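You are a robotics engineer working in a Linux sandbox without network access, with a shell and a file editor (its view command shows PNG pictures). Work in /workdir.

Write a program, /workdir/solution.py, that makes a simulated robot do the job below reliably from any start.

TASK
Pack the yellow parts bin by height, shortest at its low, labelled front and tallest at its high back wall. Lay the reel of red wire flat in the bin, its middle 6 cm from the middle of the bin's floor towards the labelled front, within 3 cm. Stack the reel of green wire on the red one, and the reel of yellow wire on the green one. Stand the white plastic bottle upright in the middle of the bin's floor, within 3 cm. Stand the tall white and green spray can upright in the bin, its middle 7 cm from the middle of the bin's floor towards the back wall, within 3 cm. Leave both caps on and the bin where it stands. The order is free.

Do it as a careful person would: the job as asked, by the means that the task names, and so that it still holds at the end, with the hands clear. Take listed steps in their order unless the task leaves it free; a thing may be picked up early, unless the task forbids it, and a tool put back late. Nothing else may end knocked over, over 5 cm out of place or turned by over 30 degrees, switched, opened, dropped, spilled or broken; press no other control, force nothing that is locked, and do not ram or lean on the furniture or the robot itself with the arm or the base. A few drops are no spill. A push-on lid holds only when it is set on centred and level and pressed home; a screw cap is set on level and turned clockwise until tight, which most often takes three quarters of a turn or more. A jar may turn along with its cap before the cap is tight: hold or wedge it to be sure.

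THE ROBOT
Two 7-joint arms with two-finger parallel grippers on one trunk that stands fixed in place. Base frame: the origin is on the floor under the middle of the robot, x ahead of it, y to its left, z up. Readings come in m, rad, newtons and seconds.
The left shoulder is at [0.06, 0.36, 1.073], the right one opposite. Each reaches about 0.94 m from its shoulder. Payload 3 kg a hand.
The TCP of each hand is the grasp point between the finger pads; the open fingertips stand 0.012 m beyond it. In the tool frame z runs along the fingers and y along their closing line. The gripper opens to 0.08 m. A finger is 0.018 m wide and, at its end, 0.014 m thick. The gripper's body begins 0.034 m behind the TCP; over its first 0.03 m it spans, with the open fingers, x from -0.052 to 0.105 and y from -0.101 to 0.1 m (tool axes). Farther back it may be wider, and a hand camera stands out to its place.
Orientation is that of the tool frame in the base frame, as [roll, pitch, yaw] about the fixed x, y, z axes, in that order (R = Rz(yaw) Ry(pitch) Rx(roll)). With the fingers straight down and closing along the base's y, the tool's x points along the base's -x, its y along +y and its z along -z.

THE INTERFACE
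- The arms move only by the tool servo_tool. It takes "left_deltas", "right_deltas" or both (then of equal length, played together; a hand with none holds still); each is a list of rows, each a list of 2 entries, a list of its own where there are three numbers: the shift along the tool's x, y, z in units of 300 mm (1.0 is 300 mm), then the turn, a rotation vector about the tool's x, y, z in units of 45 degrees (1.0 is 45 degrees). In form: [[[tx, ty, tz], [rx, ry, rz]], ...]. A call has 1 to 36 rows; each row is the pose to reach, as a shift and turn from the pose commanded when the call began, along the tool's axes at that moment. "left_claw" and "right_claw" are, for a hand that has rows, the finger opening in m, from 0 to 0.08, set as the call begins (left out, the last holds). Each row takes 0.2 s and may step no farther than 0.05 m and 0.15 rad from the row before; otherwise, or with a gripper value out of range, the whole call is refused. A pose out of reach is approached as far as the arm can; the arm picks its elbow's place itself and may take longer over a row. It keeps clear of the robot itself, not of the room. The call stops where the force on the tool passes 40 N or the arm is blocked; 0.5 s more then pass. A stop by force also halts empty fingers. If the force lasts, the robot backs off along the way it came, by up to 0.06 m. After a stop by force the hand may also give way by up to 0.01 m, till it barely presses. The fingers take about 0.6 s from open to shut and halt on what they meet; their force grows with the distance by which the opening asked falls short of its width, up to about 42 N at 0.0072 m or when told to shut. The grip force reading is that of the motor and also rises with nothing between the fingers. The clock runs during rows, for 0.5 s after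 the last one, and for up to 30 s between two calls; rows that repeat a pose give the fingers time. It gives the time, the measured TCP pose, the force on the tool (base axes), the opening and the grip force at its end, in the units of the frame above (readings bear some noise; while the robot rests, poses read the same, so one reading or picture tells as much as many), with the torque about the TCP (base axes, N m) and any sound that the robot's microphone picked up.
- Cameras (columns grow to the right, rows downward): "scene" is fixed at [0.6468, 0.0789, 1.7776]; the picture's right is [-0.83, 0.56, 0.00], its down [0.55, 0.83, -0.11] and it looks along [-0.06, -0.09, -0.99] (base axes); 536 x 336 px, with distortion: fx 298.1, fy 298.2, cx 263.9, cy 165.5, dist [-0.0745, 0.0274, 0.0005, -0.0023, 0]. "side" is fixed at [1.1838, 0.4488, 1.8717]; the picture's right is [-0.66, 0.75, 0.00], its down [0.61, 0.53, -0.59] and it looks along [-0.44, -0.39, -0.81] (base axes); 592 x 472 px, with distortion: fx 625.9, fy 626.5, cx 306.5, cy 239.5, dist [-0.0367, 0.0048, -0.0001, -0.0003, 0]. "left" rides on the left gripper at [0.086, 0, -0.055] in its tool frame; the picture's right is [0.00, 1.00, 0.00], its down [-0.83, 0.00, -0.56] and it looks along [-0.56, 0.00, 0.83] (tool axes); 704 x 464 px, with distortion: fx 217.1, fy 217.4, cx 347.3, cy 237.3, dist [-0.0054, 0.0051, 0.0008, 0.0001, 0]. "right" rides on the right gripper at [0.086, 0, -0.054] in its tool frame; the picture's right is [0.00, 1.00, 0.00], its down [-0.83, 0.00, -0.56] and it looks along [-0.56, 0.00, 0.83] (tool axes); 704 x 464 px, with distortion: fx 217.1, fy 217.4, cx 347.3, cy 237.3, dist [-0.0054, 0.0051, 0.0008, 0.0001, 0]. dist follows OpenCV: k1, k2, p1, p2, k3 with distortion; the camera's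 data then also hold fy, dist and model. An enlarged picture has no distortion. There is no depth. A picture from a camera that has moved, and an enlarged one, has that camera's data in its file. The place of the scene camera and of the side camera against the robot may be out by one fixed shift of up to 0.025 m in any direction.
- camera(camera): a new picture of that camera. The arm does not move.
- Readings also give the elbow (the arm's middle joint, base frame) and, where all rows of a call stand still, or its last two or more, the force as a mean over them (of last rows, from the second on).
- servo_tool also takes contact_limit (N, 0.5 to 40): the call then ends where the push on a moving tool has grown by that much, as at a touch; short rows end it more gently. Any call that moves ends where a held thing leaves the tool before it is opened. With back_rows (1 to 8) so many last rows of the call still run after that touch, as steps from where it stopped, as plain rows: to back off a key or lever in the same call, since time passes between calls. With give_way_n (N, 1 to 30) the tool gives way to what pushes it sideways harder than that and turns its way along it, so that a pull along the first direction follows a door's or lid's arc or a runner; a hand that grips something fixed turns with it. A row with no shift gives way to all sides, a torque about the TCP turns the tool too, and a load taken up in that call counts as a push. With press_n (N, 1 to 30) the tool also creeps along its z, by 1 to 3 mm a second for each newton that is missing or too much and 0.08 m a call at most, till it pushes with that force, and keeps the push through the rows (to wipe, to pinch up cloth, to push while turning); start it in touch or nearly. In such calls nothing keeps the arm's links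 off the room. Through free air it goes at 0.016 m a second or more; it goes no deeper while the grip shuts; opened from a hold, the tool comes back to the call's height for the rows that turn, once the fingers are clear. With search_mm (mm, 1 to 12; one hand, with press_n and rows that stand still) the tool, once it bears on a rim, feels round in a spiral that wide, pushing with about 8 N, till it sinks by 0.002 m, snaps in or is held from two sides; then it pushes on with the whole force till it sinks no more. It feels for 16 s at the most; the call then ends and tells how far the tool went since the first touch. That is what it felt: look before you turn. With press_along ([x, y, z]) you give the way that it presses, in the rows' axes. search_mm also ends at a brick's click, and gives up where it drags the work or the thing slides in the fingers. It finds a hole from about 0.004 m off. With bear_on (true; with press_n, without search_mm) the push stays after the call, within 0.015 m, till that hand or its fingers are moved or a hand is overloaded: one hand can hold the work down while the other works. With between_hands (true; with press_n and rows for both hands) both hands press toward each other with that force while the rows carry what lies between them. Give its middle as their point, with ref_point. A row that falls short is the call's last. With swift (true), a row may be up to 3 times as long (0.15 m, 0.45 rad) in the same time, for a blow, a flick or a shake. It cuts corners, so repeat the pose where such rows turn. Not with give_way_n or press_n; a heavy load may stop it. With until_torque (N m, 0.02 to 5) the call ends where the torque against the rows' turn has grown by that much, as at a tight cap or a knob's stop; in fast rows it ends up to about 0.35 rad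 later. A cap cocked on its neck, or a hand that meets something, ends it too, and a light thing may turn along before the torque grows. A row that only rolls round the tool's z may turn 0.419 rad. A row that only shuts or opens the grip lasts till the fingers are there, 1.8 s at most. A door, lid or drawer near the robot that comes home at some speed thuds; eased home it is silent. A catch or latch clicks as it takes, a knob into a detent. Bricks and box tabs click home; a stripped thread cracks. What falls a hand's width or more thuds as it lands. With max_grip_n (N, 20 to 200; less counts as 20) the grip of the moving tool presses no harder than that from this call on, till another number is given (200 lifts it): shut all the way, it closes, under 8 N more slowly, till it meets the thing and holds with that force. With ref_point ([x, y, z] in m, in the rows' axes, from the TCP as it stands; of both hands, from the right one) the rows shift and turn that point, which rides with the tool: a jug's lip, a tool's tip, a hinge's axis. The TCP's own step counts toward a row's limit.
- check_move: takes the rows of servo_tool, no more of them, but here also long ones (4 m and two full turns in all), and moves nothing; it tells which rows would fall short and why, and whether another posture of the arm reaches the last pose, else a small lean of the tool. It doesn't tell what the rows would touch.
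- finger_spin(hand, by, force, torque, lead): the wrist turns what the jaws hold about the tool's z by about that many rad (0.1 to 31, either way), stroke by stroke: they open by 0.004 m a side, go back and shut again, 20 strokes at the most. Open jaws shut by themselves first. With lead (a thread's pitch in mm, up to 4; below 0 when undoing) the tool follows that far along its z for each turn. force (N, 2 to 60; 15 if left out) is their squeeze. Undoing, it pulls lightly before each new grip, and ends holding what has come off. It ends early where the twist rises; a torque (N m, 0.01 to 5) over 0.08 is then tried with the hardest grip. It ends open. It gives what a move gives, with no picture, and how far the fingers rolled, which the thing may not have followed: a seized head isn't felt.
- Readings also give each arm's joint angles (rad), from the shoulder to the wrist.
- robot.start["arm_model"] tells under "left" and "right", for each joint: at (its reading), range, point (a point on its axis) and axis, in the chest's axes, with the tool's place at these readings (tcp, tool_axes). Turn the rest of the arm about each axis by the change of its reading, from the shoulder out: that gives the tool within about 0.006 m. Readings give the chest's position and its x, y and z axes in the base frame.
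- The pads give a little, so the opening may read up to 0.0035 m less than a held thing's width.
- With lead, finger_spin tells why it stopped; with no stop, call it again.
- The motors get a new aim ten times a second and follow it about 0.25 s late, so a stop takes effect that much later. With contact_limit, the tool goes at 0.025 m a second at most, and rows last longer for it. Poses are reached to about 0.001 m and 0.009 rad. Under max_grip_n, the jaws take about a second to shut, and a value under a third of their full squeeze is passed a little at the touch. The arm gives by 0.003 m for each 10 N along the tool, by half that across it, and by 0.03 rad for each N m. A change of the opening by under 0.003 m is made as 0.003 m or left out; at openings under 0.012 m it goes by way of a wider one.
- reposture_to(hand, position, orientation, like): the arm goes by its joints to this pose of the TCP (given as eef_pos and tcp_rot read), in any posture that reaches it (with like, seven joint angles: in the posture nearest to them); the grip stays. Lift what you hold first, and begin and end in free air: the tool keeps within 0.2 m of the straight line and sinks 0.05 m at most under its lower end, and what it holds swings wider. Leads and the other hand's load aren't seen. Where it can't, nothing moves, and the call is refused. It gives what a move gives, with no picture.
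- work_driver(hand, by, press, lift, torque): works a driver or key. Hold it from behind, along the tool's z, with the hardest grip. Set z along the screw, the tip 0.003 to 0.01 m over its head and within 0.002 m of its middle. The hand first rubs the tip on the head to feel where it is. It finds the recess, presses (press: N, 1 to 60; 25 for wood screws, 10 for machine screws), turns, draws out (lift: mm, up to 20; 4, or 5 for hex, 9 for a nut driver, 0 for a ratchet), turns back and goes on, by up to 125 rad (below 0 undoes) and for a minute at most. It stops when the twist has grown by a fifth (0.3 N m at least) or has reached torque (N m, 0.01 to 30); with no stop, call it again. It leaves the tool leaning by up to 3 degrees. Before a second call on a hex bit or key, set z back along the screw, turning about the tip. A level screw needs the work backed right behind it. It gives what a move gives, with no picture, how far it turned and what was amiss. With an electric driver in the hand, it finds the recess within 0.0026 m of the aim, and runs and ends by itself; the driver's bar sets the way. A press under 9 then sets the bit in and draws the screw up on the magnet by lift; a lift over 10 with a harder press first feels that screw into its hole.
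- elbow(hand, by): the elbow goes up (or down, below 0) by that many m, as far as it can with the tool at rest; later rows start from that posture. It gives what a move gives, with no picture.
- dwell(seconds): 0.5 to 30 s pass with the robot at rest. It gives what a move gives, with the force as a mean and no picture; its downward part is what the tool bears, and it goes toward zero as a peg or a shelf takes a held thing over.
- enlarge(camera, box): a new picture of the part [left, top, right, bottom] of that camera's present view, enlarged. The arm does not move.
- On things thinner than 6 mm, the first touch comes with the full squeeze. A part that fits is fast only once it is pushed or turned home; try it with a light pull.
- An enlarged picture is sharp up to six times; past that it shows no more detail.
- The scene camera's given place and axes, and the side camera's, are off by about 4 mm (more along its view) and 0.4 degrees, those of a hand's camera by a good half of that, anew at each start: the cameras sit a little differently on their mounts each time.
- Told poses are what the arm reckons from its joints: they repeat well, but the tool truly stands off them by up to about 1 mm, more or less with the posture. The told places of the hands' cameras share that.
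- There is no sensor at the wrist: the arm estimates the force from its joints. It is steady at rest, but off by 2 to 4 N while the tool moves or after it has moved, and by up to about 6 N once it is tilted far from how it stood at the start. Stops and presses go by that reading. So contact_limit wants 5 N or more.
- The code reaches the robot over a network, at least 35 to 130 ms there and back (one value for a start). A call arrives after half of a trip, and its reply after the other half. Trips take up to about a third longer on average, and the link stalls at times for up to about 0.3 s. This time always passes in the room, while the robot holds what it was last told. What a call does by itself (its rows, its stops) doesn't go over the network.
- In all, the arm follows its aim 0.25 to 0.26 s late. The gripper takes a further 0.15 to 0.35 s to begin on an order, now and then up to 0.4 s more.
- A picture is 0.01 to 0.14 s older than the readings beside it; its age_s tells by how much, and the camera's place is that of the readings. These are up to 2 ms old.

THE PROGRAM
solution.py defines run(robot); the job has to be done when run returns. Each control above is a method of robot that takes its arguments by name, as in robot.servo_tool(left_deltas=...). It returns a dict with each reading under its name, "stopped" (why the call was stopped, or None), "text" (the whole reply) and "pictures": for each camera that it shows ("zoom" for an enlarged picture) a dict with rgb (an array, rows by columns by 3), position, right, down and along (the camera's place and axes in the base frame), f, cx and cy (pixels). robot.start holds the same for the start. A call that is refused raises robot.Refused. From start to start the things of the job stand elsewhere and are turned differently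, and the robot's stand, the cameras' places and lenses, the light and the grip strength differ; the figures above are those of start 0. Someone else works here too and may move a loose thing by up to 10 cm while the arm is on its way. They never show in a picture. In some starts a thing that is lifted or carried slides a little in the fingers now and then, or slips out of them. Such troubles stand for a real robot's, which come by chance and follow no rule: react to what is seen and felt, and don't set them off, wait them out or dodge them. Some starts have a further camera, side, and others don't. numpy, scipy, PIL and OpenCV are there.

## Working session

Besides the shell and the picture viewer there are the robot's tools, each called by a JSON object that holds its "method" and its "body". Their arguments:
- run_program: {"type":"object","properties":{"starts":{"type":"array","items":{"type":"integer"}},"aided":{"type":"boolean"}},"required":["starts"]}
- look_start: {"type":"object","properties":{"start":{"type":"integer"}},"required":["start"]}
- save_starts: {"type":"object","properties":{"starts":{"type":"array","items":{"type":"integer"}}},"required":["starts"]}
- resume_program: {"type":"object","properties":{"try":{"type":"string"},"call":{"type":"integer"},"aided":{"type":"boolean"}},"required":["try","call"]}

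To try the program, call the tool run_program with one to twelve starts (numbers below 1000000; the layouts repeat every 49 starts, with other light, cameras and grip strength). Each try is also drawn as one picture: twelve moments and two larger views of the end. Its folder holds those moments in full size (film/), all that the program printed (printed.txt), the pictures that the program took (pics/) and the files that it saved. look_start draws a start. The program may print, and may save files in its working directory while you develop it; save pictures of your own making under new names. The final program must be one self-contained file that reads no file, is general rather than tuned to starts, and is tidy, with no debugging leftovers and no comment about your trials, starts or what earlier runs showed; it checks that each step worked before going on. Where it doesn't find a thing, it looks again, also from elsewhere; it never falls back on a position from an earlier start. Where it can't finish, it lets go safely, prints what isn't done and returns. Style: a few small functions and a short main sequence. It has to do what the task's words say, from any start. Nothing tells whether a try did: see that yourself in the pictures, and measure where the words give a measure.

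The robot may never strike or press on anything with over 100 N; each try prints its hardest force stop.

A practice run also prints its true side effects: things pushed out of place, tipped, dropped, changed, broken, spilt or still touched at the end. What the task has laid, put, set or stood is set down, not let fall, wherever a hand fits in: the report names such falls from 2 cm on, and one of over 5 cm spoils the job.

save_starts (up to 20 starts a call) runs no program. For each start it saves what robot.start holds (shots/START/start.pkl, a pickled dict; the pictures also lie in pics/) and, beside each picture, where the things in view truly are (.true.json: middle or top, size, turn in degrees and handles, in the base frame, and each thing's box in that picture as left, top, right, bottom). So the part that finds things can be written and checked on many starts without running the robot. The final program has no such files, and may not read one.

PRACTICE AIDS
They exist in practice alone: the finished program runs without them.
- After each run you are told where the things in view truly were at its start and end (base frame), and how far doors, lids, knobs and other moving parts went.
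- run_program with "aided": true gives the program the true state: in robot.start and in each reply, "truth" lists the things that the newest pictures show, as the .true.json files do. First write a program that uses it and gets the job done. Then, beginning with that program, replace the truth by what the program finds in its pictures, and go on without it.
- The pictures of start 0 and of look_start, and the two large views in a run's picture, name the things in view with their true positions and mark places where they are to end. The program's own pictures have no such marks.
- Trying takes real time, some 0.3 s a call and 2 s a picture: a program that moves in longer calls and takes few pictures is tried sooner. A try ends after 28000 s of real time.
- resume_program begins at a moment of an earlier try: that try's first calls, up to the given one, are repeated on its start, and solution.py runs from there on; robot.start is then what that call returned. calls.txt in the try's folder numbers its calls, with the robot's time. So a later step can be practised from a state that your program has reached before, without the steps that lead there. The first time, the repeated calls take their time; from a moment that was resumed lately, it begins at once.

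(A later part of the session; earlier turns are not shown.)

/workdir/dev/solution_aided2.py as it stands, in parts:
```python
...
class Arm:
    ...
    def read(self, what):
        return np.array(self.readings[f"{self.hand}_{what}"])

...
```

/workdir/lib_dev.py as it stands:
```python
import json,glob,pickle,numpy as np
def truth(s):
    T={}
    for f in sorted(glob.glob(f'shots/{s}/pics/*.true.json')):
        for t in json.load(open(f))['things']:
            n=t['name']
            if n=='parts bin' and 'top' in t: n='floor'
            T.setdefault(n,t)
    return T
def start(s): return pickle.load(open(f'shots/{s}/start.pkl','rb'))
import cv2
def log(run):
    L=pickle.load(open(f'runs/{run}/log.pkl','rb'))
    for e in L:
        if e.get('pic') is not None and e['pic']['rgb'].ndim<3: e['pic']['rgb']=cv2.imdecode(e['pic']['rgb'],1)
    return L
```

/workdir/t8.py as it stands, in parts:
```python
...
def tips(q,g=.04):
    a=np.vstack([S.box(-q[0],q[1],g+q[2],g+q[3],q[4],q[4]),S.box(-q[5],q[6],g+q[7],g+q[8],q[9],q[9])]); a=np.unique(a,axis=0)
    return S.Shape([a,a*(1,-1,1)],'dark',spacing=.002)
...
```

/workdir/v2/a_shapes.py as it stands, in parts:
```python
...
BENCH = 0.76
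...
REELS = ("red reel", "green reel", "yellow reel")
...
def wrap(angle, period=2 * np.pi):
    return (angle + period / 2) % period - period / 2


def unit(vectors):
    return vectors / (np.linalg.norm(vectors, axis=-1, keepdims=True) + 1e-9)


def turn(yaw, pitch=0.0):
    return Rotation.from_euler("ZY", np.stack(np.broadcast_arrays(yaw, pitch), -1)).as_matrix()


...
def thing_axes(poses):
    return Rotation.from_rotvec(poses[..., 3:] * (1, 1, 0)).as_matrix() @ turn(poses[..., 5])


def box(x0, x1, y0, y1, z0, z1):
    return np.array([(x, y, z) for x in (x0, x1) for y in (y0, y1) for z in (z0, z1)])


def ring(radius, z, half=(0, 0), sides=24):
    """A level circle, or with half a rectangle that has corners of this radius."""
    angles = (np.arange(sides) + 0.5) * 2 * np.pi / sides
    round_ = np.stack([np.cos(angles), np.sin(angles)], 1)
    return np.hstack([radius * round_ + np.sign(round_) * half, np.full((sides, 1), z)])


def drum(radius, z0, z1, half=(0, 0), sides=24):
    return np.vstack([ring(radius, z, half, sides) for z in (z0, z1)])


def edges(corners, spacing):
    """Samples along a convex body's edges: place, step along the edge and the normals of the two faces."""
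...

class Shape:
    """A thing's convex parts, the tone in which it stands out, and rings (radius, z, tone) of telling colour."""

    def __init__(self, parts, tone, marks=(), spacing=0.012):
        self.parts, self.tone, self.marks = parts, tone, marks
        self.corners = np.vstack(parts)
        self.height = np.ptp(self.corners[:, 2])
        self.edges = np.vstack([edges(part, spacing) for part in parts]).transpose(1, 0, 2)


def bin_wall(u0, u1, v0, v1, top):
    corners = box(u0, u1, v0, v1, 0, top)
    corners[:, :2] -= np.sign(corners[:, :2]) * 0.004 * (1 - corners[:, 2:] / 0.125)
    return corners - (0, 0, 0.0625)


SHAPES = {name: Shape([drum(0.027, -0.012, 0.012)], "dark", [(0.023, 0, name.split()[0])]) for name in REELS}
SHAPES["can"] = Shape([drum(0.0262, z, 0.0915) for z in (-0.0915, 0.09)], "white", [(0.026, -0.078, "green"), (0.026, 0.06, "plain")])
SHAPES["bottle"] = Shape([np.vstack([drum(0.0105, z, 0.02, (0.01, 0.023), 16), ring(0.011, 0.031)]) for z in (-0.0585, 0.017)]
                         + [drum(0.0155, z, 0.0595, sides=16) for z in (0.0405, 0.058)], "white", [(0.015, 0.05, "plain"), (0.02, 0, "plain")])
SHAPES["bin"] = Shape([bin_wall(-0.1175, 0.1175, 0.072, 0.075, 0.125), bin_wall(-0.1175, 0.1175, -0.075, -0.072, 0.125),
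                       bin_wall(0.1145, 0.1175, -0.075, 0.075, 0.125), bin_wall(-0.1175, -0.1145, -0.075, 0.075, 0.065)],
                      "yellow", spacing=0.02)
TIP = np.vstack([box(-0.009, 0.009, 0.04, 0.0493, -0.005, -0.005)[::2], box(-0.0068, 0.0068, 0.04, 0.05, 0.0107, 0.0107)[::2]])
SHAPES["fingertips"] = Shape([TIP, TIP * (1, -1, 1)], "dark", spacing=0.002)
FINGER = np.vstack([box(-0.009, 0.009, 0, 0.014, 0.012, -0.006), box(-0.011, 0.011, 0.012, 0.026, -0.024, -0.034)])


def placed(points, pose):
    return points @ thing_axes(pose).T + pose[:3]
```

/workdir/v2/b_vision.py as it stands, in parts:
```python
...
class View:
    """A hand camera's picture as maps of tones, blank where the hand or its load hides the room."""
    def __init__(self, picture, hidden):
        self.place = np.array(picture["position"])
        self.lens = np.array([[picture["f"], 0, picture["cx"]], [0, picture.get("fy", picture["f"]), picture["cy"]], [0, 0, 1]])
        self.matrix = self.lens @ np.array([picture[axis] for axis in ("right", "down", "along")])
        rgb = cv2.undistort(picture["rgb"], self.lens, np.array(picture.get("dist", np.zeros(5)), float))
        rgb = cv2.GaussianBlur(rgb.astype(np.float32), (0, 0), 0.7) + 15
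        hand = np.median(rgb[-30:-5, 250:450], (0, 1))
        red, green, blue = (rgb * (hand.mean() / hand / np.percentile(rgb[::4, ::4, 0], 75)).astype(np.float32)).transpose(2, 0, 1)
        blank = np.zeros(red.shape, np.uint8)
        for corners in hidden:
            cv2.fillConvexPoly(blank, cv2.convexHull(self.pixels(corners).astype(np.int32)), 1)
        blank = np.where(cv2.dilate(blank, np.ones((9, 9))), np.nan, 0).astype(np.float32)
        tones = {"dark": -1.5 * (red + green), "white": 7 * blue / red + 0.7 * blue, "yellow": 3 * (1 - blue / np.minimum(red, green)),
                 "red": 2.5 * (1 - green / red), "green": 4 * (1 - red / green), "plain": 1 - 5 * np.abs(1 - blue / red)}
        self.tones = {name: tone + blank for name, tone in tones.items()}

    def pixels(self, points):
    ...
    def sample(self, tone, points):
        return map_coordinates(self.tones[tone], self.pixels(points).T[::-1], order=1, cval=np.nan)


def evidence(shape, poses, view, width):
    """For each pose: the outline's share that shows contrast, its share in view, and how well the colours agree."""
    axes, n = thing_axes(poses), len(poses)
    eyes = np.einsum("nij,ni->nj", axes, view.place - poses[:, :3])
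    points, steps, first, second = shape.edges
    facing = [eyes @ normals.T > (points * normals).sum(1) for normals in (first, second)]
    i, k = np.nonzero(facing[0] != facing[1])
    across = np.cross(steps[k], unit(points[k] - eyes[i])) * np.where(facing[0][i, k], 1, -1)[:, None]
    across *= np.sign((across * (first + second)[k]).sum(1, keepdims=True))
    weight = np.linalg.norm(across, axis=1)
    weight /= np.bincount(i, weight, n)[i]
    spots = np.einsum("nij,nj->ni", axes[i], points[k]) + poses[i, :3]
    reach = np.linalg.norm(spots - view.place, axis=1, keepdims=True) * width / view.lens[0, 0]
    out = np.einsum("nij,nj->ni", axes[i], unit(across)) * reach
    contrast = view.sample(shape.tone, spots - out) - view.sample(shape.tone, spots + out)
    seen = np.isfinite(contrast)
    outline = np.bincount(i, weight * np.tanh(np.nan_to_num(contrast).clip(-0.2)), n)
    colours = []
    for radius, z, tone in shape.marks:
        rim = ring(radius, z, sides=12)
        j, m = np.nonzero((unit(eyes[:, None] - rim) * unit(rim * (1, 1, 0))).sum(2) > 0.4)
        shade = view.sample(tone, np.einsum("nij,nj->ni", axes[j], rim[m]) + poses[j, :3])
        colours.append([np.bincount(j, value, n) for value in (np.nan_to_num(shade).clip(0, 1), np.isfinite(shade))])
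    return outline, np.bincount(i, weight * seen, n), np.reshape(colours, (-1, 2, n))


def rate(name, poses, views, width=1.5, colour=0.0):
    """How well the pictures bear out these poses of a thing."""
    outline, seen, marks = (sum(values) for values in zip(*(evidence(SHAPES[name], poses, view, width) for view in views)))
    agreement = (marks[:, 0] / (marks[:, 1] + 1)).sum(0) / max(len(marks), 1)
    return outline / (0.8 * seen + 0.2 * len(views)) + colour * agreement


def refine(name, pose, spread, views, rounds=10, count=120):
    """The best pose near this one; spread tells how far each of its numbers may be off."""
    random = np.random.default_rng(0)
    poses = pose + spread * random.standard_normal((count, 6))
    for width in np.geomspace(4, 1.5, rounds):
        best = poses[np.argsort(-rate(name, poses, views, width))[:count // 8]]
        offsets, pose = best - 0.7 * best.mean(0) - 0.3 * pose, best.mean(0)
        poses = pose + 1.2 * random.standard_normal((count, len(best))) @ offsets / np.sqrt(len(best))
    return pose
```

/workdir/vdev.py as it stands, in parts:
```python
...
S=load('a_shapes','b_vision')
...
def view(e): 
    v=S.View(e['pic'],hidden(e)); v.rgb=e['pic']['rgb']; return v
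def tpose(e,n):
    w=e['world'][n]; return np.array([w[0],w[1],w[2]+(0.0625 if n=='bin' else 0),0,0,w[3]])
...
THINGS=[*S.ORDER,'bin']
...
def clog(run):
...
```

View /workdir/dev/m0.png

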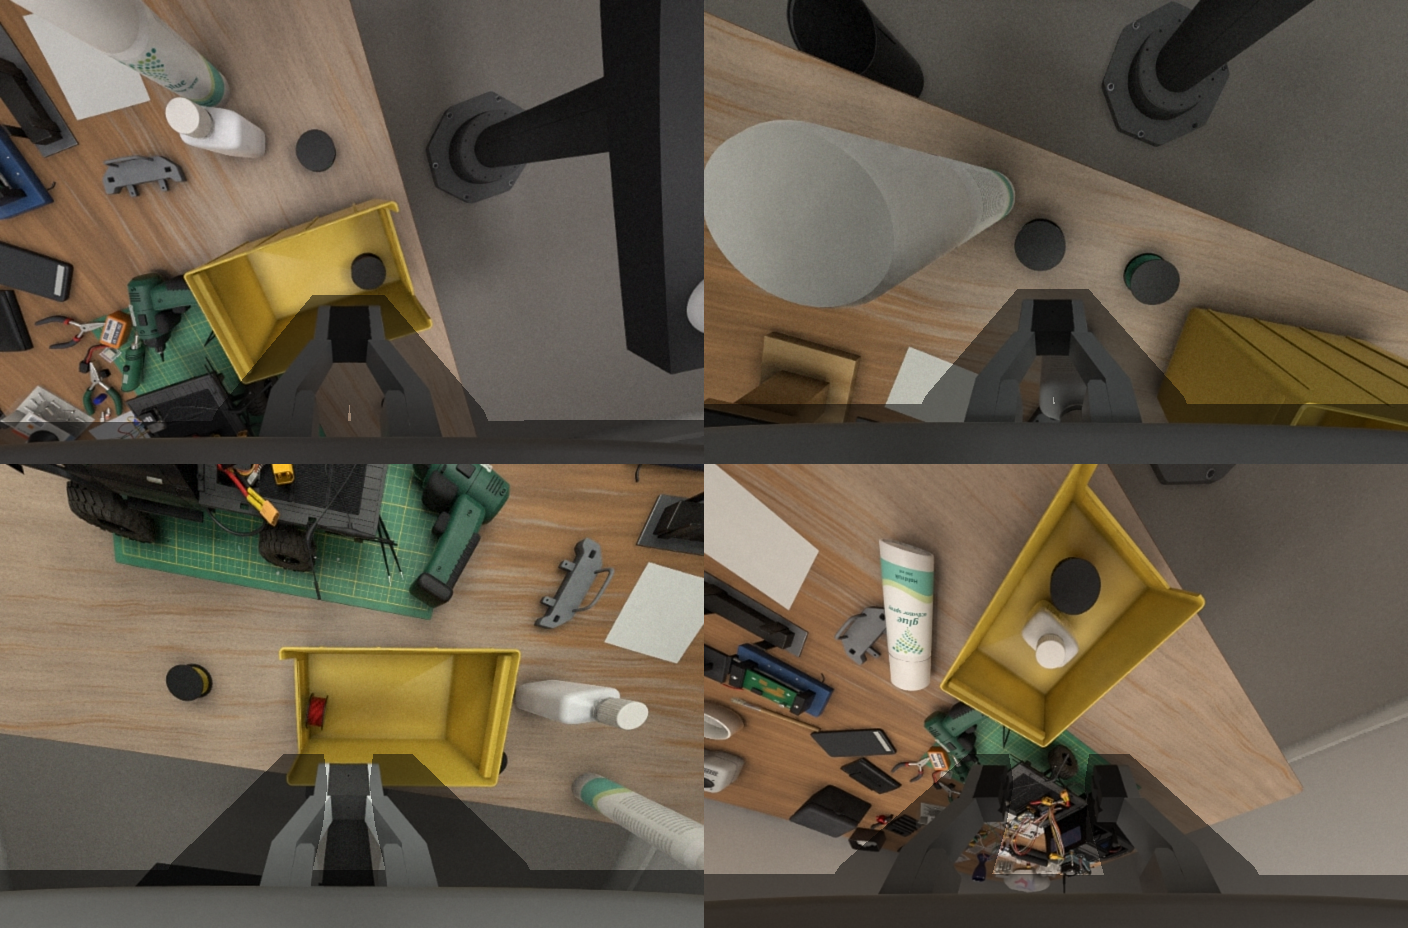

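```bash
cd /workdir && grep -n -A4 '^can' runs/006_start0/printed.txt | cut -c1-260 | head; tail -c 1500 runs/006_start0/printed.txt | cut -c1-300; python3 -c "
from lib_dev import *
np.set_printoptions(precision=2,suppress=True,linewidth=200)
L=log('006_start0')
for e in L[-8:]: r=e['readings']; print(e['tag'],e['name'],np.array(r['right_eef_pos']),np.array(r['right_tcp_rot']),np.array(r['right_joint angles']))
print(np.array(start(0)['arm_model']['right']['range']).T)
print(list(start(0).keys()))
"; grep -n check_move *.py | head
```

```text
36:can right [ 0.68  -0.398  0.928  3.84   0.524] [0.783 0.1   0.932 3.84  0.524] 0.1726 0.0332
37-  shut   t=131 rel [  0   1 -75] tilt 0 z 0.1665 gap 0.0516  
38-  lifted t=133 rel [  0   0 -74] tilt 0 z 0.3301 gap 0.0516  
39-  over   t=136 rel [  0   1 -73] tilt 1 z 0.3293 gap 0.0516  
40-Traceback (most recent call last):
ked; the  
  done   t=117 rel [  -1    5 -216] tilt 0 z 0.2797 gap 0.0384  
can right [ 0.68  -0.398  0.928  3.84   0.524] [0.783 0.1   0.932 3.84  0.524] 0.1726 0.0332
  shut   t=131 rel [  0   1 -75] tilt 0 z 0.1665 gap 0.0516  
  lifted t=133 rel [  0   0 -74] tilt 0 z 0.3301 gap 0.0516  
  over   t=136 rel [  0   1 -73] tilt 1 z 0.3293 gap 0.0516  
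Traceback (most recent call last):
  File "solution.py", line 313, in run
    if not s.transfer(name): break
           ~~~~~~~~~~^^^^^^
  File "solution.py", line 300, in transfer
    arm.move(at_height(put, put[2] - 0.006), 0.003, contact_limit=6); s.look(arm.hand, 'down', name); s.say('down', arm, name)
    ~~~~~~~~^^^^^^^^^^^^^^^^^^^^^^^^^^^^^^^^^^^^^^^^^^^^^^^^^^^^^^^^
  File "solution.py", line 185, in move
    if not self.servo(self.rows(part), **options):
           ~~~~~~~~~~^^^^^^^^^^^^^^^^^^^^^^^^^^^^
  File "solution.py", line 178, in servo
    self.readings.update(self.robot.servo_tool(**options))
                         ~~~~~~~~~~~~~~~~~~~~~^^^^^^^^^^^
Refused: row 1 steps farther than a row can; nothing moved
over bottle [ 0.42 -0.45  1.12] [-3.14  0.    3.14] [ 0.09 -0.62 -0.29  2.51 -0.18  1.23 -0.08]
down bottle [ 0.42 -0.45  1.12] [-3.14  0.    3.14] [ 0.09 -0.62 -0.29  2.51 -0.18  1.23 -0.08]
done bottle [ 0.42 -0.45  1.12] [-3.14  0.    3.14] [ 0.09 -0.62 -0.29  2.51 -0.18  1.23 -0.08]
hover can [ 0.68 -0.4   1.09] [-3.14 -0.53  0.7 ] [ 0.04  0.06 -0.17  2.06  0.6   0.74  1.93]
near can [ 0.68 -0.4   0.98] [ 3.13 -0.52  0.7 ] [ 0.03  0.21 -0.13  2.14  0.8   0.55  1.71]
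at can [ 0.68 -0.4   0.93] [-3.14 -0.52  0.69] [ 0.    0.32 -0.09  2.13  0.94  0.48  1.58]
lifted can [ 0.68 -0.4   1.09] [ 3.14 -0.53  0.7 ] [ 0.04  0.06 -0.17  2.07  0.59  0.73  1.93]
over can [ 0.74 -0.11  1.09] [ 3.14 -0.52  0.7 ] [ 1.39  1.09 -1.6   1.68  1.55  1.27  2.07]
[[-2.86 -1.73 -2.86  0.1  -2.86 -0.58 -3.65]
 [ 2.86  1.73  2.86  3.04  2.86  3.12  2.08]]
['stopped', 'text', 't', 'left_eef_pos', 'left_tcp_rot', 'left_force', 'left_torque', 'left_finger_gap', 'left_grip_force', 'left_joint angles', 'left_elbow', 'right_eef_pos', 'right_tcp_rot', 'right_force', 'right_torque', 'right_finger_gap', 'right_grip_force', 'right_joint angles', 'right_elbow', 'chest position', 'chest axes', 'pictures', 'arm_model']
```

```bash
cd /workdir && python3 - <<'E'
s=open('v2/a_shapes.py').read()
s=s.replace('[(0.026, -0.078, "green"), (0.026, 0.06, "plain")]','[(0.026, -0.067, "green"), (0.026, 0.07, "plain")]')
s=s.replace('-0.075, 0.075, 0.065)]','-0.075, 0.075, 0.067)]')
s+='''

def tilt(pose):
    return np.hypot(pose[3], pose[4])


def heading(pose):
    """The way that a tipped thing's top points."""
    return np.arctan2(-pose[3], pose[4])


def prisms(name, pose):
    """A thing as upright prisms: x, y, yaw, half length, half width, corner radius, top."""
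    yaw = heading(pose) if tilt(pose) else pose[5]
    found = []
    for part in BIN_WALLS if name == "bin" else SHAPES[name].parts:
        corners = placed(part, pose) @ turn(yaw)
        low, high = corners.min(0), corners.max(0)
        a, b, _ = (high - low) / 2
        radius = min(a, b) if abs(a - b) < 0.002 and not tilt(pose) else min(a, b, 0.005)
        found.append((*(turn(yaw) @ (low + high) / 2)[:2], yaw, a, b, radius, high[2]))
    return found


def gaps(points, blocks):
    """How far each point is beside each prism, and how far above it."""
    x, y, yaw, a, b, radius, top = np.reshape(blocks, (-1, 7)).T[..., None]
    dx, dy = points[:, 0] - x, points[:, 1] - y
    u = np.maximum(np.abs(dx * np.cos(yaw) + dy * np.sin(yaw)) - a + radius, 0)
    v = np.maximum(np.abs(dy * np.cos(yaw) - dx * np.sin(yaw)) - b + radius, 0)
    return np.sqrt(u * u + v * v) - radius, points[:, 2] - top


def distance(points, blocks):
    beside, above = np.maximum(gaps(points, blocks), 0)
    return np.sqrt((beside * beside + above * above).min(initial=1))
'''
s=s.replace('TIP = np','''BIN_WALLS = [box(*sides, 0, top) - (0, 0, 0.0625) for *sides, top in (
    (-0.1175, 0.1175, 0.07, 0.075, 0.125), (-0.1175, 0.1175, -0.075, -0.07, 0.125), (0.1085, 0.1175, -0.075, 0.075, 0.125),
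    (-0.1175, -0.1115, -0.075, 0.075, 0.065), (-0.118, -0.114, 0.061, 0.075, 0.125), (-0.118, -0.114, -0.075, -0.061, 0.125))]
TIP = np''')
open('v2/a_shapes.py','w').write(s)
s=open('v2/b_vision.py').read()
s+='''

def freedom(name, size, tipped):
    """The spread of a search: shifts of this size, and such turns as show on the thing."""
    spin = {"bin": 8, "bottle": 40}.get(name, 0)
    return size * np.array([1, 1, tipped, 20 * tipped, 20 * tipped, spin])


def resting(name, tips, step):
    """Poses all over the bench in which a thing, tipped by one of these angles, may have come to rest."""
    spins = {"bin": np.arange(0, 6.2, np.pi / 12), "bottle": np.arange(0, 3, np.pi / (2 if tips[0] else 4))}.get(name, [0])
    ways = np.arange(0, 6.2, np.pi / 8) if tips[0] else [0]
    turns = [(0, 0, 0, -tip * np.sin(way), tip * np.cos(way), way + spin) for tip in tips for way in ways for spin in spins]
    lifts = [BENCH - placed(SHAPES[name].corners, np.array(pose))[:, 2].min() for pose in turns]
    grid = np.mgrid[0.48:1:step, -0.7:0.65:step].reshape(2, -1).T
    return np.array([(x, y, z, *pose[3:]) for pose, z in zip(turns, lifts) for x, y in grid])


def search(name, poses, views, is_free, tries=8):
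    """Refine the most promising of these poses; gives the best one's rating and pose."""
    wide = 10 if name == "bin" else 5
    promise = np.concatenate([rate(name, part, views, wide, 0.3) for part in np.array_split(poses, len(poses) // 500 + 1)])
    results = [(0, None)]
    while len(results) <= tries and promise.max() > 0:
        start = poses[promise.argmax()]
        if is_free(start):
            pose = refine(name, start, freedom(name, 0.008, tilt(start) > 0), views)
            results.append((rate(name, pose[None], views, colour=0.5)[0] * is_free(pose), pose))
        promise[(np.abs(poses - start) < (0.025, 0.025, 0.01, 0.5, 0.5, 1)).all(1)] = 0
    return sorted(results, key=lambda result: -result[0])
'''
open('v2/b_vision.py','w').write(s)
E
cat > t10.py <<'E'
from vdev import *
np.set_printoptions(precision=2,suppress=True,linewidth=200)
for s in (0,1,4,5,7,8,9,10,11,12,13,14):
    L=clog(f'006_start{s}'); V=[view(e) for e in L[:4]]; o=f'{s:2d}'; W={}
    for n in THINGS[::-1]:
        t=time.time(); P=S.resting(n,[0],.03 if n=='bin' else .015)
        B=[b for k,p in W.items() for b in S.prisms(k,p)]
        R=S.search(n,P,V,lambda p:S.distance(S.placed(S.SHAPES[n].edges[0]*.6,p),B)>0)
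        tp=tpose(L[3],n); W[n]=R[0][1]
        near=lambda p: p is not None and np.linalg.norm(p[:2]-tp[:2])<.012 and (n!='bin' or abs(S.wrap(p[5]-tp[5]))<.1)
        a=max([r for r,p in R if near(p)],default=0); b=[(r,p) for r,p in R if not near(p)][0]
        o+=f' | {n[:3]} {a:.2f} {b[0]:.2f} '+(f'{np.linalg.norm(b[1][:2]-tp[:2]):.2f}' if b[1] is not None else '    ')+f' {time.time()-t:.0f}s'
    print(o,flush=True)
E
python3 t10.py
```

```text
 0 | bin 0.38 0.35 0.00 7s | can 1.22 0.62 0.82 2s | bot 0.84 0.59 0.25 4s | yel 1.15 0.78 0.45 1s | gre 1.22 0.74 0.09 1s | red 1.23 0.46 0.34 1s
 1 | bin 0.33 0.31 0.00 7s | can 1.17 0.64 0.77 2s | bot 0.75 0.65 0.21 4s | yel 0.89 0.90 0.46 1s | gre 0.99 0.61 0.52 1s | red 0.00 0.67 0.46 1s
 4 | bin 0.36 0.32 0.00 7s | can 0.86 0.72 0.42 2s | bot 0.99 0.66 0.19 5s | yel 1.22 0.91 0.42 1s | gre 0.91 0.79 0.09 1s | red 1.28 0.51 0.36 1s
 5 | bin 0.40 0.36 0.00 7s | can 1.10 0.65 0.67 2s | bot 0.71 0.47 0.22 5s | yel 1.02 0.81 0.45 1s | gre 1.23 0.79 0.12 1s | red 1.23 0.50 0.33 1s
 7 | bin 0.36 0.34 0.01 7s | can 1.09 0.63 0.71 2s | bot 0.89 0.56 0.17 4s | yel 0.90 0.83 0.50 1s | gre 1.24 0.82 0.14 1s | red 1.25 0.52 0.33 1s
 8 | bin 0.35 0.33 0.00 7s | can 1.19 0.66 0.78 2s | bot 0.84 0.58 0.40 5s | yel 0.97 0.86 0.52 1s | gre 1.21 0.87 0.14 1s | red 1.31 0.51 0.36 1s
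 9 | bin 0.36 0.31 0.00 7s | can 1.06 0.67 0.64 2s | bot 0.89 0.56 0.25 5s | yel 1.24 0.79 0.49 1s | gre 1.22 0.73 0.12 1s | red 1.14 0.49 0.37 1s
10 | bin 0.39 0.35 0.00 7s | can 1.12 0.71 0.69 2s | bot 0.74 0.65 0.16 5s | yel 1.32 0.82 0.61 1s | gre 1.25 0.80 0.14 1s | red 1.28 0.50 0.34 1s
11 | bin 0.36 0.33 0.00 7s | can 1.16 0.63 0.74 2s | bot 0.84 0.56 0.17 5s | yel 0.91 0.86 0.35 1s | gre 0.93 0.78 0.12 1s | red 1.25 0.53 0.37 1s
12 | bin 0.35 0.32 0.00 7s | can 1.14 0.65 0.79 2s | bot 0.88 0.62 0.22 5s | yel 1.17 0.83 0.61 1s | gre 0.75 0.81 0.13 1s | red 0.00 0.57 0.31 1s
13 | bin 0.37 0.32 0.00 7s | can 0.97 0.64 0.57 2s | bot 0.80 0.64 0.13 5s | yel 1.22 0.88 0.59 1s | gre 1.28 0.80 0.10 1s | red 1.31 0.52 0.36 1s
14 | bin 0.36 0.32 0.01 7s | can 0.98 0.64 0.60 2s | bot 0.88 0.58 0.19 5s | yel 1.34 0.90 0.61 1s | gre 0.85 0.88 0.13 1s | red 0.00 0.67 0.13 1s
```

```bash
cd /workdir && python3 - <<'E'
s=open('v2/a_shapes.py').read()
a=s.index('class Shape'); b=s.index('BIN_WALLS =')
s=s[:a]+'''class Shape:
    """A thing's convex parts, the tone in which it stands out, and marks: (tone, points, normals) of telling colour."""

    def __init__(self, parts, tone, marks=(), spacing=0.012):
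        self.parts, self.tone, self.marks = parts, tone, marks
        self.corners = np.vstack(parts)
        self.height = np.ptp(self.corners[:, 2])
        self.edges = np.vstack([edges(part, spacing) for part in parts]).transpose(1, 0, 2)


def band(tone, radius, heights, rise=0.0):
    points = np.vstack([ring(radius, z, sides=10) for z in heights])
    return tone, points, unit(points * (1, 1, 0) + (0, 0, rise * radius))


def bin_wall(u0, u1, v0, v1, top):
    corners = box(u0, u1, v0, v1, 0, top)
    corners[:, :2] -= np.sign(corners[:, :2]) * 0.004 * (1 - corners[:, 2:] / 0.125)
    return corners - (0, 0, 0.0625)


def bottle_body(bottom):
    return np.vstack([drum(0.0105, bottom, 0.02, (0.01, 0.023), 16), ring(0.011, 0.031)])


SHAPES = {name: Shape([drum(0.027, -0.012, 0.012)], "dark", [band(name.split()[0], 0.023, (-0.004, 0.004))]) for name in REELS}
SHAPES["can"] = Shape([drum(0.0262, -0.0915, 0.0915), drum(0.0262, 0.09, 0.0915)], "white",
                      [band("green", 0.026, (-0.075, -0.065)), band("bright", 0.018, (0.09,), 0.7)])
SHAPES["bottle"] = Shape([bottle_body(-0.0585), bottle_body(0.017), drum(0.0155, 0.0405, 0.0595), drum(0.0155, 0.058, 0.0595)],
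                         "white", [band("bright", 0.009, (0.058,), 0.7), band("bright", 0.018, (0.02,), 0.7)])
SHAPES["bin"] = Shape([bin_wall(-0.1175, 0.1175, 0.072, 0.075, 0.125), bin_wall(-0.1175, 0.1175, -0.075, -0.072, 0.125),
                       bin_wall(0.1145, 0.1175, -0.075, 0.075, 0.125), bin_wall(-0.1175, -0.1145, -0.075, 0.075, 0.067)],
                      "yellow", [("yellow", box(0.111, 0.112, -0.03, 0.03, 0.035, 0.045), (-1, 0, 0))], 0.02)
'''+s[b:]
s+='''

def overlap(one, other):
    """Whether two (name, pose) claim the same space."""
    for (name, pose), (rival, there) in ((one, other), (other, one)):
        core = placed(np.outer(np.linspace(-0.5, 0.5, 5), (0, 0, SHAPES[name].height - 0.024)), pose)
        local = (core - there[:3]) @ thing_axes(there)
        if ((np.hypot(local[:, 0], local[:, 1]) < 0.035) & (np.abs(local[:, 2]) < SHAPES[rival].height / 2 + 0.004)).any():
            return True
    return False
'''
open('v2/a_shapes.py','w').write(s)
s=open('v2/b_vision.py').read()
a=s.index("        tones = {"); b=s.index("        self.tones =")
s=s[:a]+'''        tones = {"dark": -1.5 * (red + green), "white": 7 * blue / red + 0.7 * blue,
                 "bright": np.minimum(8 * blue / red - 6.4, 3 * blue - 1.8), "yellow": 2.3 - 3 * blue / np.minimum(red, green),
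                 "red": 3.2 - 4 * green / red, "green": 4.8 - 5 * red / green}
'''+s[b:]
a=s.index("    colours = []"); b=s.index("def refine")
s=s[:a]+'''    return outline, np.bincount(i, weight * seen, n)


def colouring(mark, poses, view):
    """For each pose, how much of a mark shows its tone where it faces the camera."""
    tone, points, normals = mark
    axes = thing_axes(poses)
    eyes = np.einsum("nij,ni->nj", axes, view.place - poses[:, :3])
    i, k = np.nonzero((unit(eyes[:, None] - points) * normals).sum(2) > 0.35)
    shade = view.sample(tone, np.einsum("nij,nj->ni", axes[i], points[k]) + poses[i, :3])
    return np.bincount(i, np.nan_to_num(shade).clip(0, 1), len(poses)) / (np.bincount(i, None, len(poses)) + 0.5)


def rate(name, poses, views, width=1.5, colour=0.0):
    """How well the pictures bear out these poses of a thing."""
    shape = SHAPES[name]
    contrast, seen = np.sum([outline(shape, poses, view, width) for view in views], 0)
    rating = contrast / (0.8 * seen + 0.2 * len(views))
    for mark in shape.marks if colour else ():
        shares = np.sort([colouring(mark, poses, view) for view in views], 0)
        rating += colour * shares[-2:].mean(0) / len(shape.marks)
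    return rating


'''+s[b:]
s=s.replace('def evidence(','def outline(').replace("the outline's share that shows contrast, its share in view, and how well the colours agree.","the share of a shape's outline that shows contrast, and the share that is in view.")
s=s.replace("""    outline = np.bincount(i, weight * np.tanh(np.nan_to_num(contrast).clip(-0.2)), n)
    return outline, np.bincount(i, weight * seen, n)""","    return np.bincount(i, weight * np.tanh(np.nan_to_num(contrast).clip(-0.2)), n), np.bincount(i, weight * seen, n)")
a=s.index("def search")
s=s[:a]+'''def candidates(name, poses, views, is_free, count=10):
    """The most promising of these poses, refined."""
    wide = 10 if name == "bin" else 5
    promise = np.concatenate([rate(name, part, views, wide, 0.3) for part in np.array_split(poses, len(poses) // 500 + 1)])
    found = []
    while len(found) < count and promise.max() > 0:
        start = poses[promise.argmax()]
        promise[(np.abs(poses - start) < (0.02, 0.02, 0.01, 0.5, 0.5, 1)).all(1)] = 0
        if is_free(start):
            found.append(refine(name, start, freedom(name, 0.008, tilt(start) > 0), views))
    return found
'''
open('v2/b_vision.py','w').write(s)
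E
cat > t10.py <<'E'
from vdev import *
np.set_printoptions(precision=2,suppress=True,linewidth=200)
for s in (0,1,4,5,7,8,9,10,11,12,13,14):
    L=clog(f'006_start{s}'); V=[view(e) for e in L[:4]]; o=f'{s:2d}'; W={}
    for n in THINGS[::-1]:
        t=time.time(); tp=tpose(L[3],n)
        free=lambda p:not any(S.overlap((n,p),x) for x in W.items() if x[0] in('can','bottle'))
        if n not in('red reel','green reel'): C=S.candidates(n,S.resting(n,[0],.03 if n=='bin' else .015),V,free,4 if n=='bin' else 10)
        R=sorted([(S.rate(n,p[None],V,1.5,.5)[0],p) for p in C if free(p)],key=lambda x:-x[0]); W[n]=R[0][1]
        near=lambda p: np.linalg.norm(p[:2]-tp[:2])<.012 and (n!='bin' or abs(S.wrap(p[5]-tp[5]))<.1)
        a=max([r for r,p in R if near(p)],default=0); b=([(r,p) for r,p in R if not near(p)]+[(0,tp)])[0]
        o+=f' | {n[:3]} {a:.2f} {b[0]:.2f} '+(str(b[1][:2]-tpose(L[3],'bin')[:2]) if n=='bottle' else '')+f' {time.time()-t:.0f}s'
    print(o,flush=True)
E
python3 t10.py
```

```text
 0 | bin 0.83 0.00  6s | can 1.23 0.49  2s | bot 1.08 0.65 [ 0.   -0.58] 6s | yel 1.06 0.78  1s | gre 1.23 0.74  0s | red 0.97 0.78  0s
 1 | bin 0.80 0.00  6s | can 1.19 0.60  2s | bot 0.99 0.64 [-0.01 -0.53] 6s | yel 0.87 0.95  1s | gre 1.15 0.89  0s | red 1.30 0.71  0s
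 4 | bin 0.83 0.00  6s | can 0.99 0.55  2s | bot 1.14 0.70 [ 0.11 -0.32] 6s | yel 1.14 0.87  1s | gre 1.10 0.79  0s | red 1.17 0.79  0s
 5 | bin 0.87 0.00  6s | can 1.08 0.58  2s | bot 0.93 0.69 [ 0.14 -0.31] 6s | yel 0.90 0.81  1s | gre 1.28 0.79  0s | red 1.24 0.81  0s
 7 | bin 0.83 0.00  6s | can 1.08 0.50  2s | bot 1.03 0.67 [ 0.03 -0.19] 6s | yel 0.94 0.82  1s | gre 1.29 0.82  0s | red 1.17 0.82  0s
 8 | bin 0.82 0.00  6s | can 1.23 0.61  2s | bot 0.99 0.68 [ 0.05 -0.25] 6s | yel 0.93 0.87  1s | gre 1.25 0.87  0s | red 1.27 0.80  0s
 9 | bin 0.83 0.44  6s | can 1.06 0.53  2s | bot 1.02 0.74 [ 0.03 -0.21] 6s | yel 1.04 0.79  1s | gre 1.24 0.81  0s | red 1.04 0.81  0s
10 | bin 0.86 0.00  6s | can 1.12 0.61  2s | bot 0.92 0.65 [ 0.13 -0.25] 6s | yel 1.14 0.80  1s | gre 1.25 0.87  0s | red 1.18 0.87  0s
11 | bin 0.82 0.00  6s | can 1.20 0.50  2s | bot 1.00 0.65 [ 0.05 -0.16] 6s | yel 0.89 0.84  1s | gre 1.09 0.78  0s | red 1.06 0.68  0s
12 | bin 0.81 0.00  6s | can 1.19 0.55  2s | bot 1.07 0.63 [-0.01 -0.15] 6s | yel 0.90 0.81  1s | gre 0.90 0.81  0s | red 1.14 0.73  0s
13 | bin 0.84 0.00  6s | can 1.03 0.55  2s | bot 0.95 0.72 [ 0.12 -0.42] 6s | yel 1.02 0.81  1s | gre 1.26 0.80  0s | red 1.16 0.81  0s
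14 | bin 0.82 0.00  6s | can 1.07 0.53  2s | bot 0.98 0.68 [ 0.13 -0.24] 5s | yel 1.07 0.88  1s | gre 1.04 0.88  0s | red 1.32 0.88  0s
```

```bash
cd /workdir && cat > t11.py <<'E'
from vdev import *
np.set_printoptions(precision=1,suppress=True,linewidth=200)
def cal(pic,r,h,rgb=None):
    p=np.array(r[h+'_eef_pos']); R=Rotation.from_euler('xyz',r[h+'_tcp_rot']).as_matrix()
    pic=dict(pic); pic['position']=(pic['position']-p)@R
    if rgb is not None: pic['rgb']=rgb
    for a in('right','down','along'): pic[a]=np.array(pic[a])@R
    v=S.View(pic,[]); q=S.refine('fingertips',np.zeros(6),np.array([.003]*3+[0]*3),[v],14,200)
    return -q[:3]*1000,S.rate('fingertips',q[None],[v])[0]
D=[];Rs=[]
for s in range(39):
    r=start(s)
    for h in('right','left'):
        d,q=cal(r['pictures'][h],r,h); Rs.append(q)
        if s in(0,1,4,5,7,8,9,10,11,12,13,14):
            es=[e for e in log(f'006_start{s}')[:4] if e['cam']==h]
            d2,q2=cal(es[0]['pic'],es[0]['readings'],h,np.max([x['pic']['rgb'] for x in es],0)); D.append(d-d2)
        if q<.55 or abs(d).max()>6: print(s,h,d,round(q,2),r[h+'_finger_gap'])
D=np.array(D); print(D.mean(0),D.std(0),abs(D).max(0),np.percentile(Rs,[0,10,50]).round(2).tolist())
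E
python3 t11.py
```

```text
1 left [-0.5  1.5 -0.3] 0.41 0.08
4 left [-2.4  1.6 -3.7] 0.47 0.0801
5 left [2.9 2.2 0.7] 0.4 0.08
9 left [-5.   1.4  5. ] 0.4 0.0801
10 left [-1.5  0.3 -3.1] 0.4 0.08
11 left [-1.2  1.5  3.1] 0.47 0.0801
12 left [ 1.8 -3.8 -3.1] 0.42 0.08
13 left [-1.4 -0.7 -2.9] 0.47 0.08
14 left [-0.8 -2.2  1.8] 0.55 0.08
15 left [-2.   0.7 -0.6] 0.49 0.0799
17 left [-5.9 -1.7  0.6] 0.48 0.0799
19 left [-1.1  2.2 -3.5] 0.55 0.08
20 left [-1.3 -3.2 -1.7] 0.41 0.0801
21 left [1.6 1.1 2.2] 0.41 0.08
23 left [-3.6  0.5  3.6] 0.46 0.0799
24 left [-1.7 -0.3  3.8] 0.54 0.0801
26 left [ 1.7 -1.  -3.7] 0.54 0.08
27 left [ 0.1 -2.5  2.2] 0.44 0.0799
28 left [-0.4 -1.8  2. ] 0.45 0.08
29 left [-5.1  0.8  5.1] 0.55 0.0801
30 left [-7.2  1.5  4.2] 0.48 0.0801
31 left [-0.9 -1.9  0.7] 0.49 0.0799
32 left [ 0.2  0.5 -2.5] 0.41 0.08
33 left [-1.4  1.9  1.4] 0.41 0.08
34 left [-0.8  1.  -1.5] 0.45 0.08
36 left [-2.5  1.8  0.4] 0.43 0.08
[-0.3 -0.  -0.2] [0.4 0.3 0.6] [1.2 0.9 1.3] [0.4, 0.42, 0.64]
```

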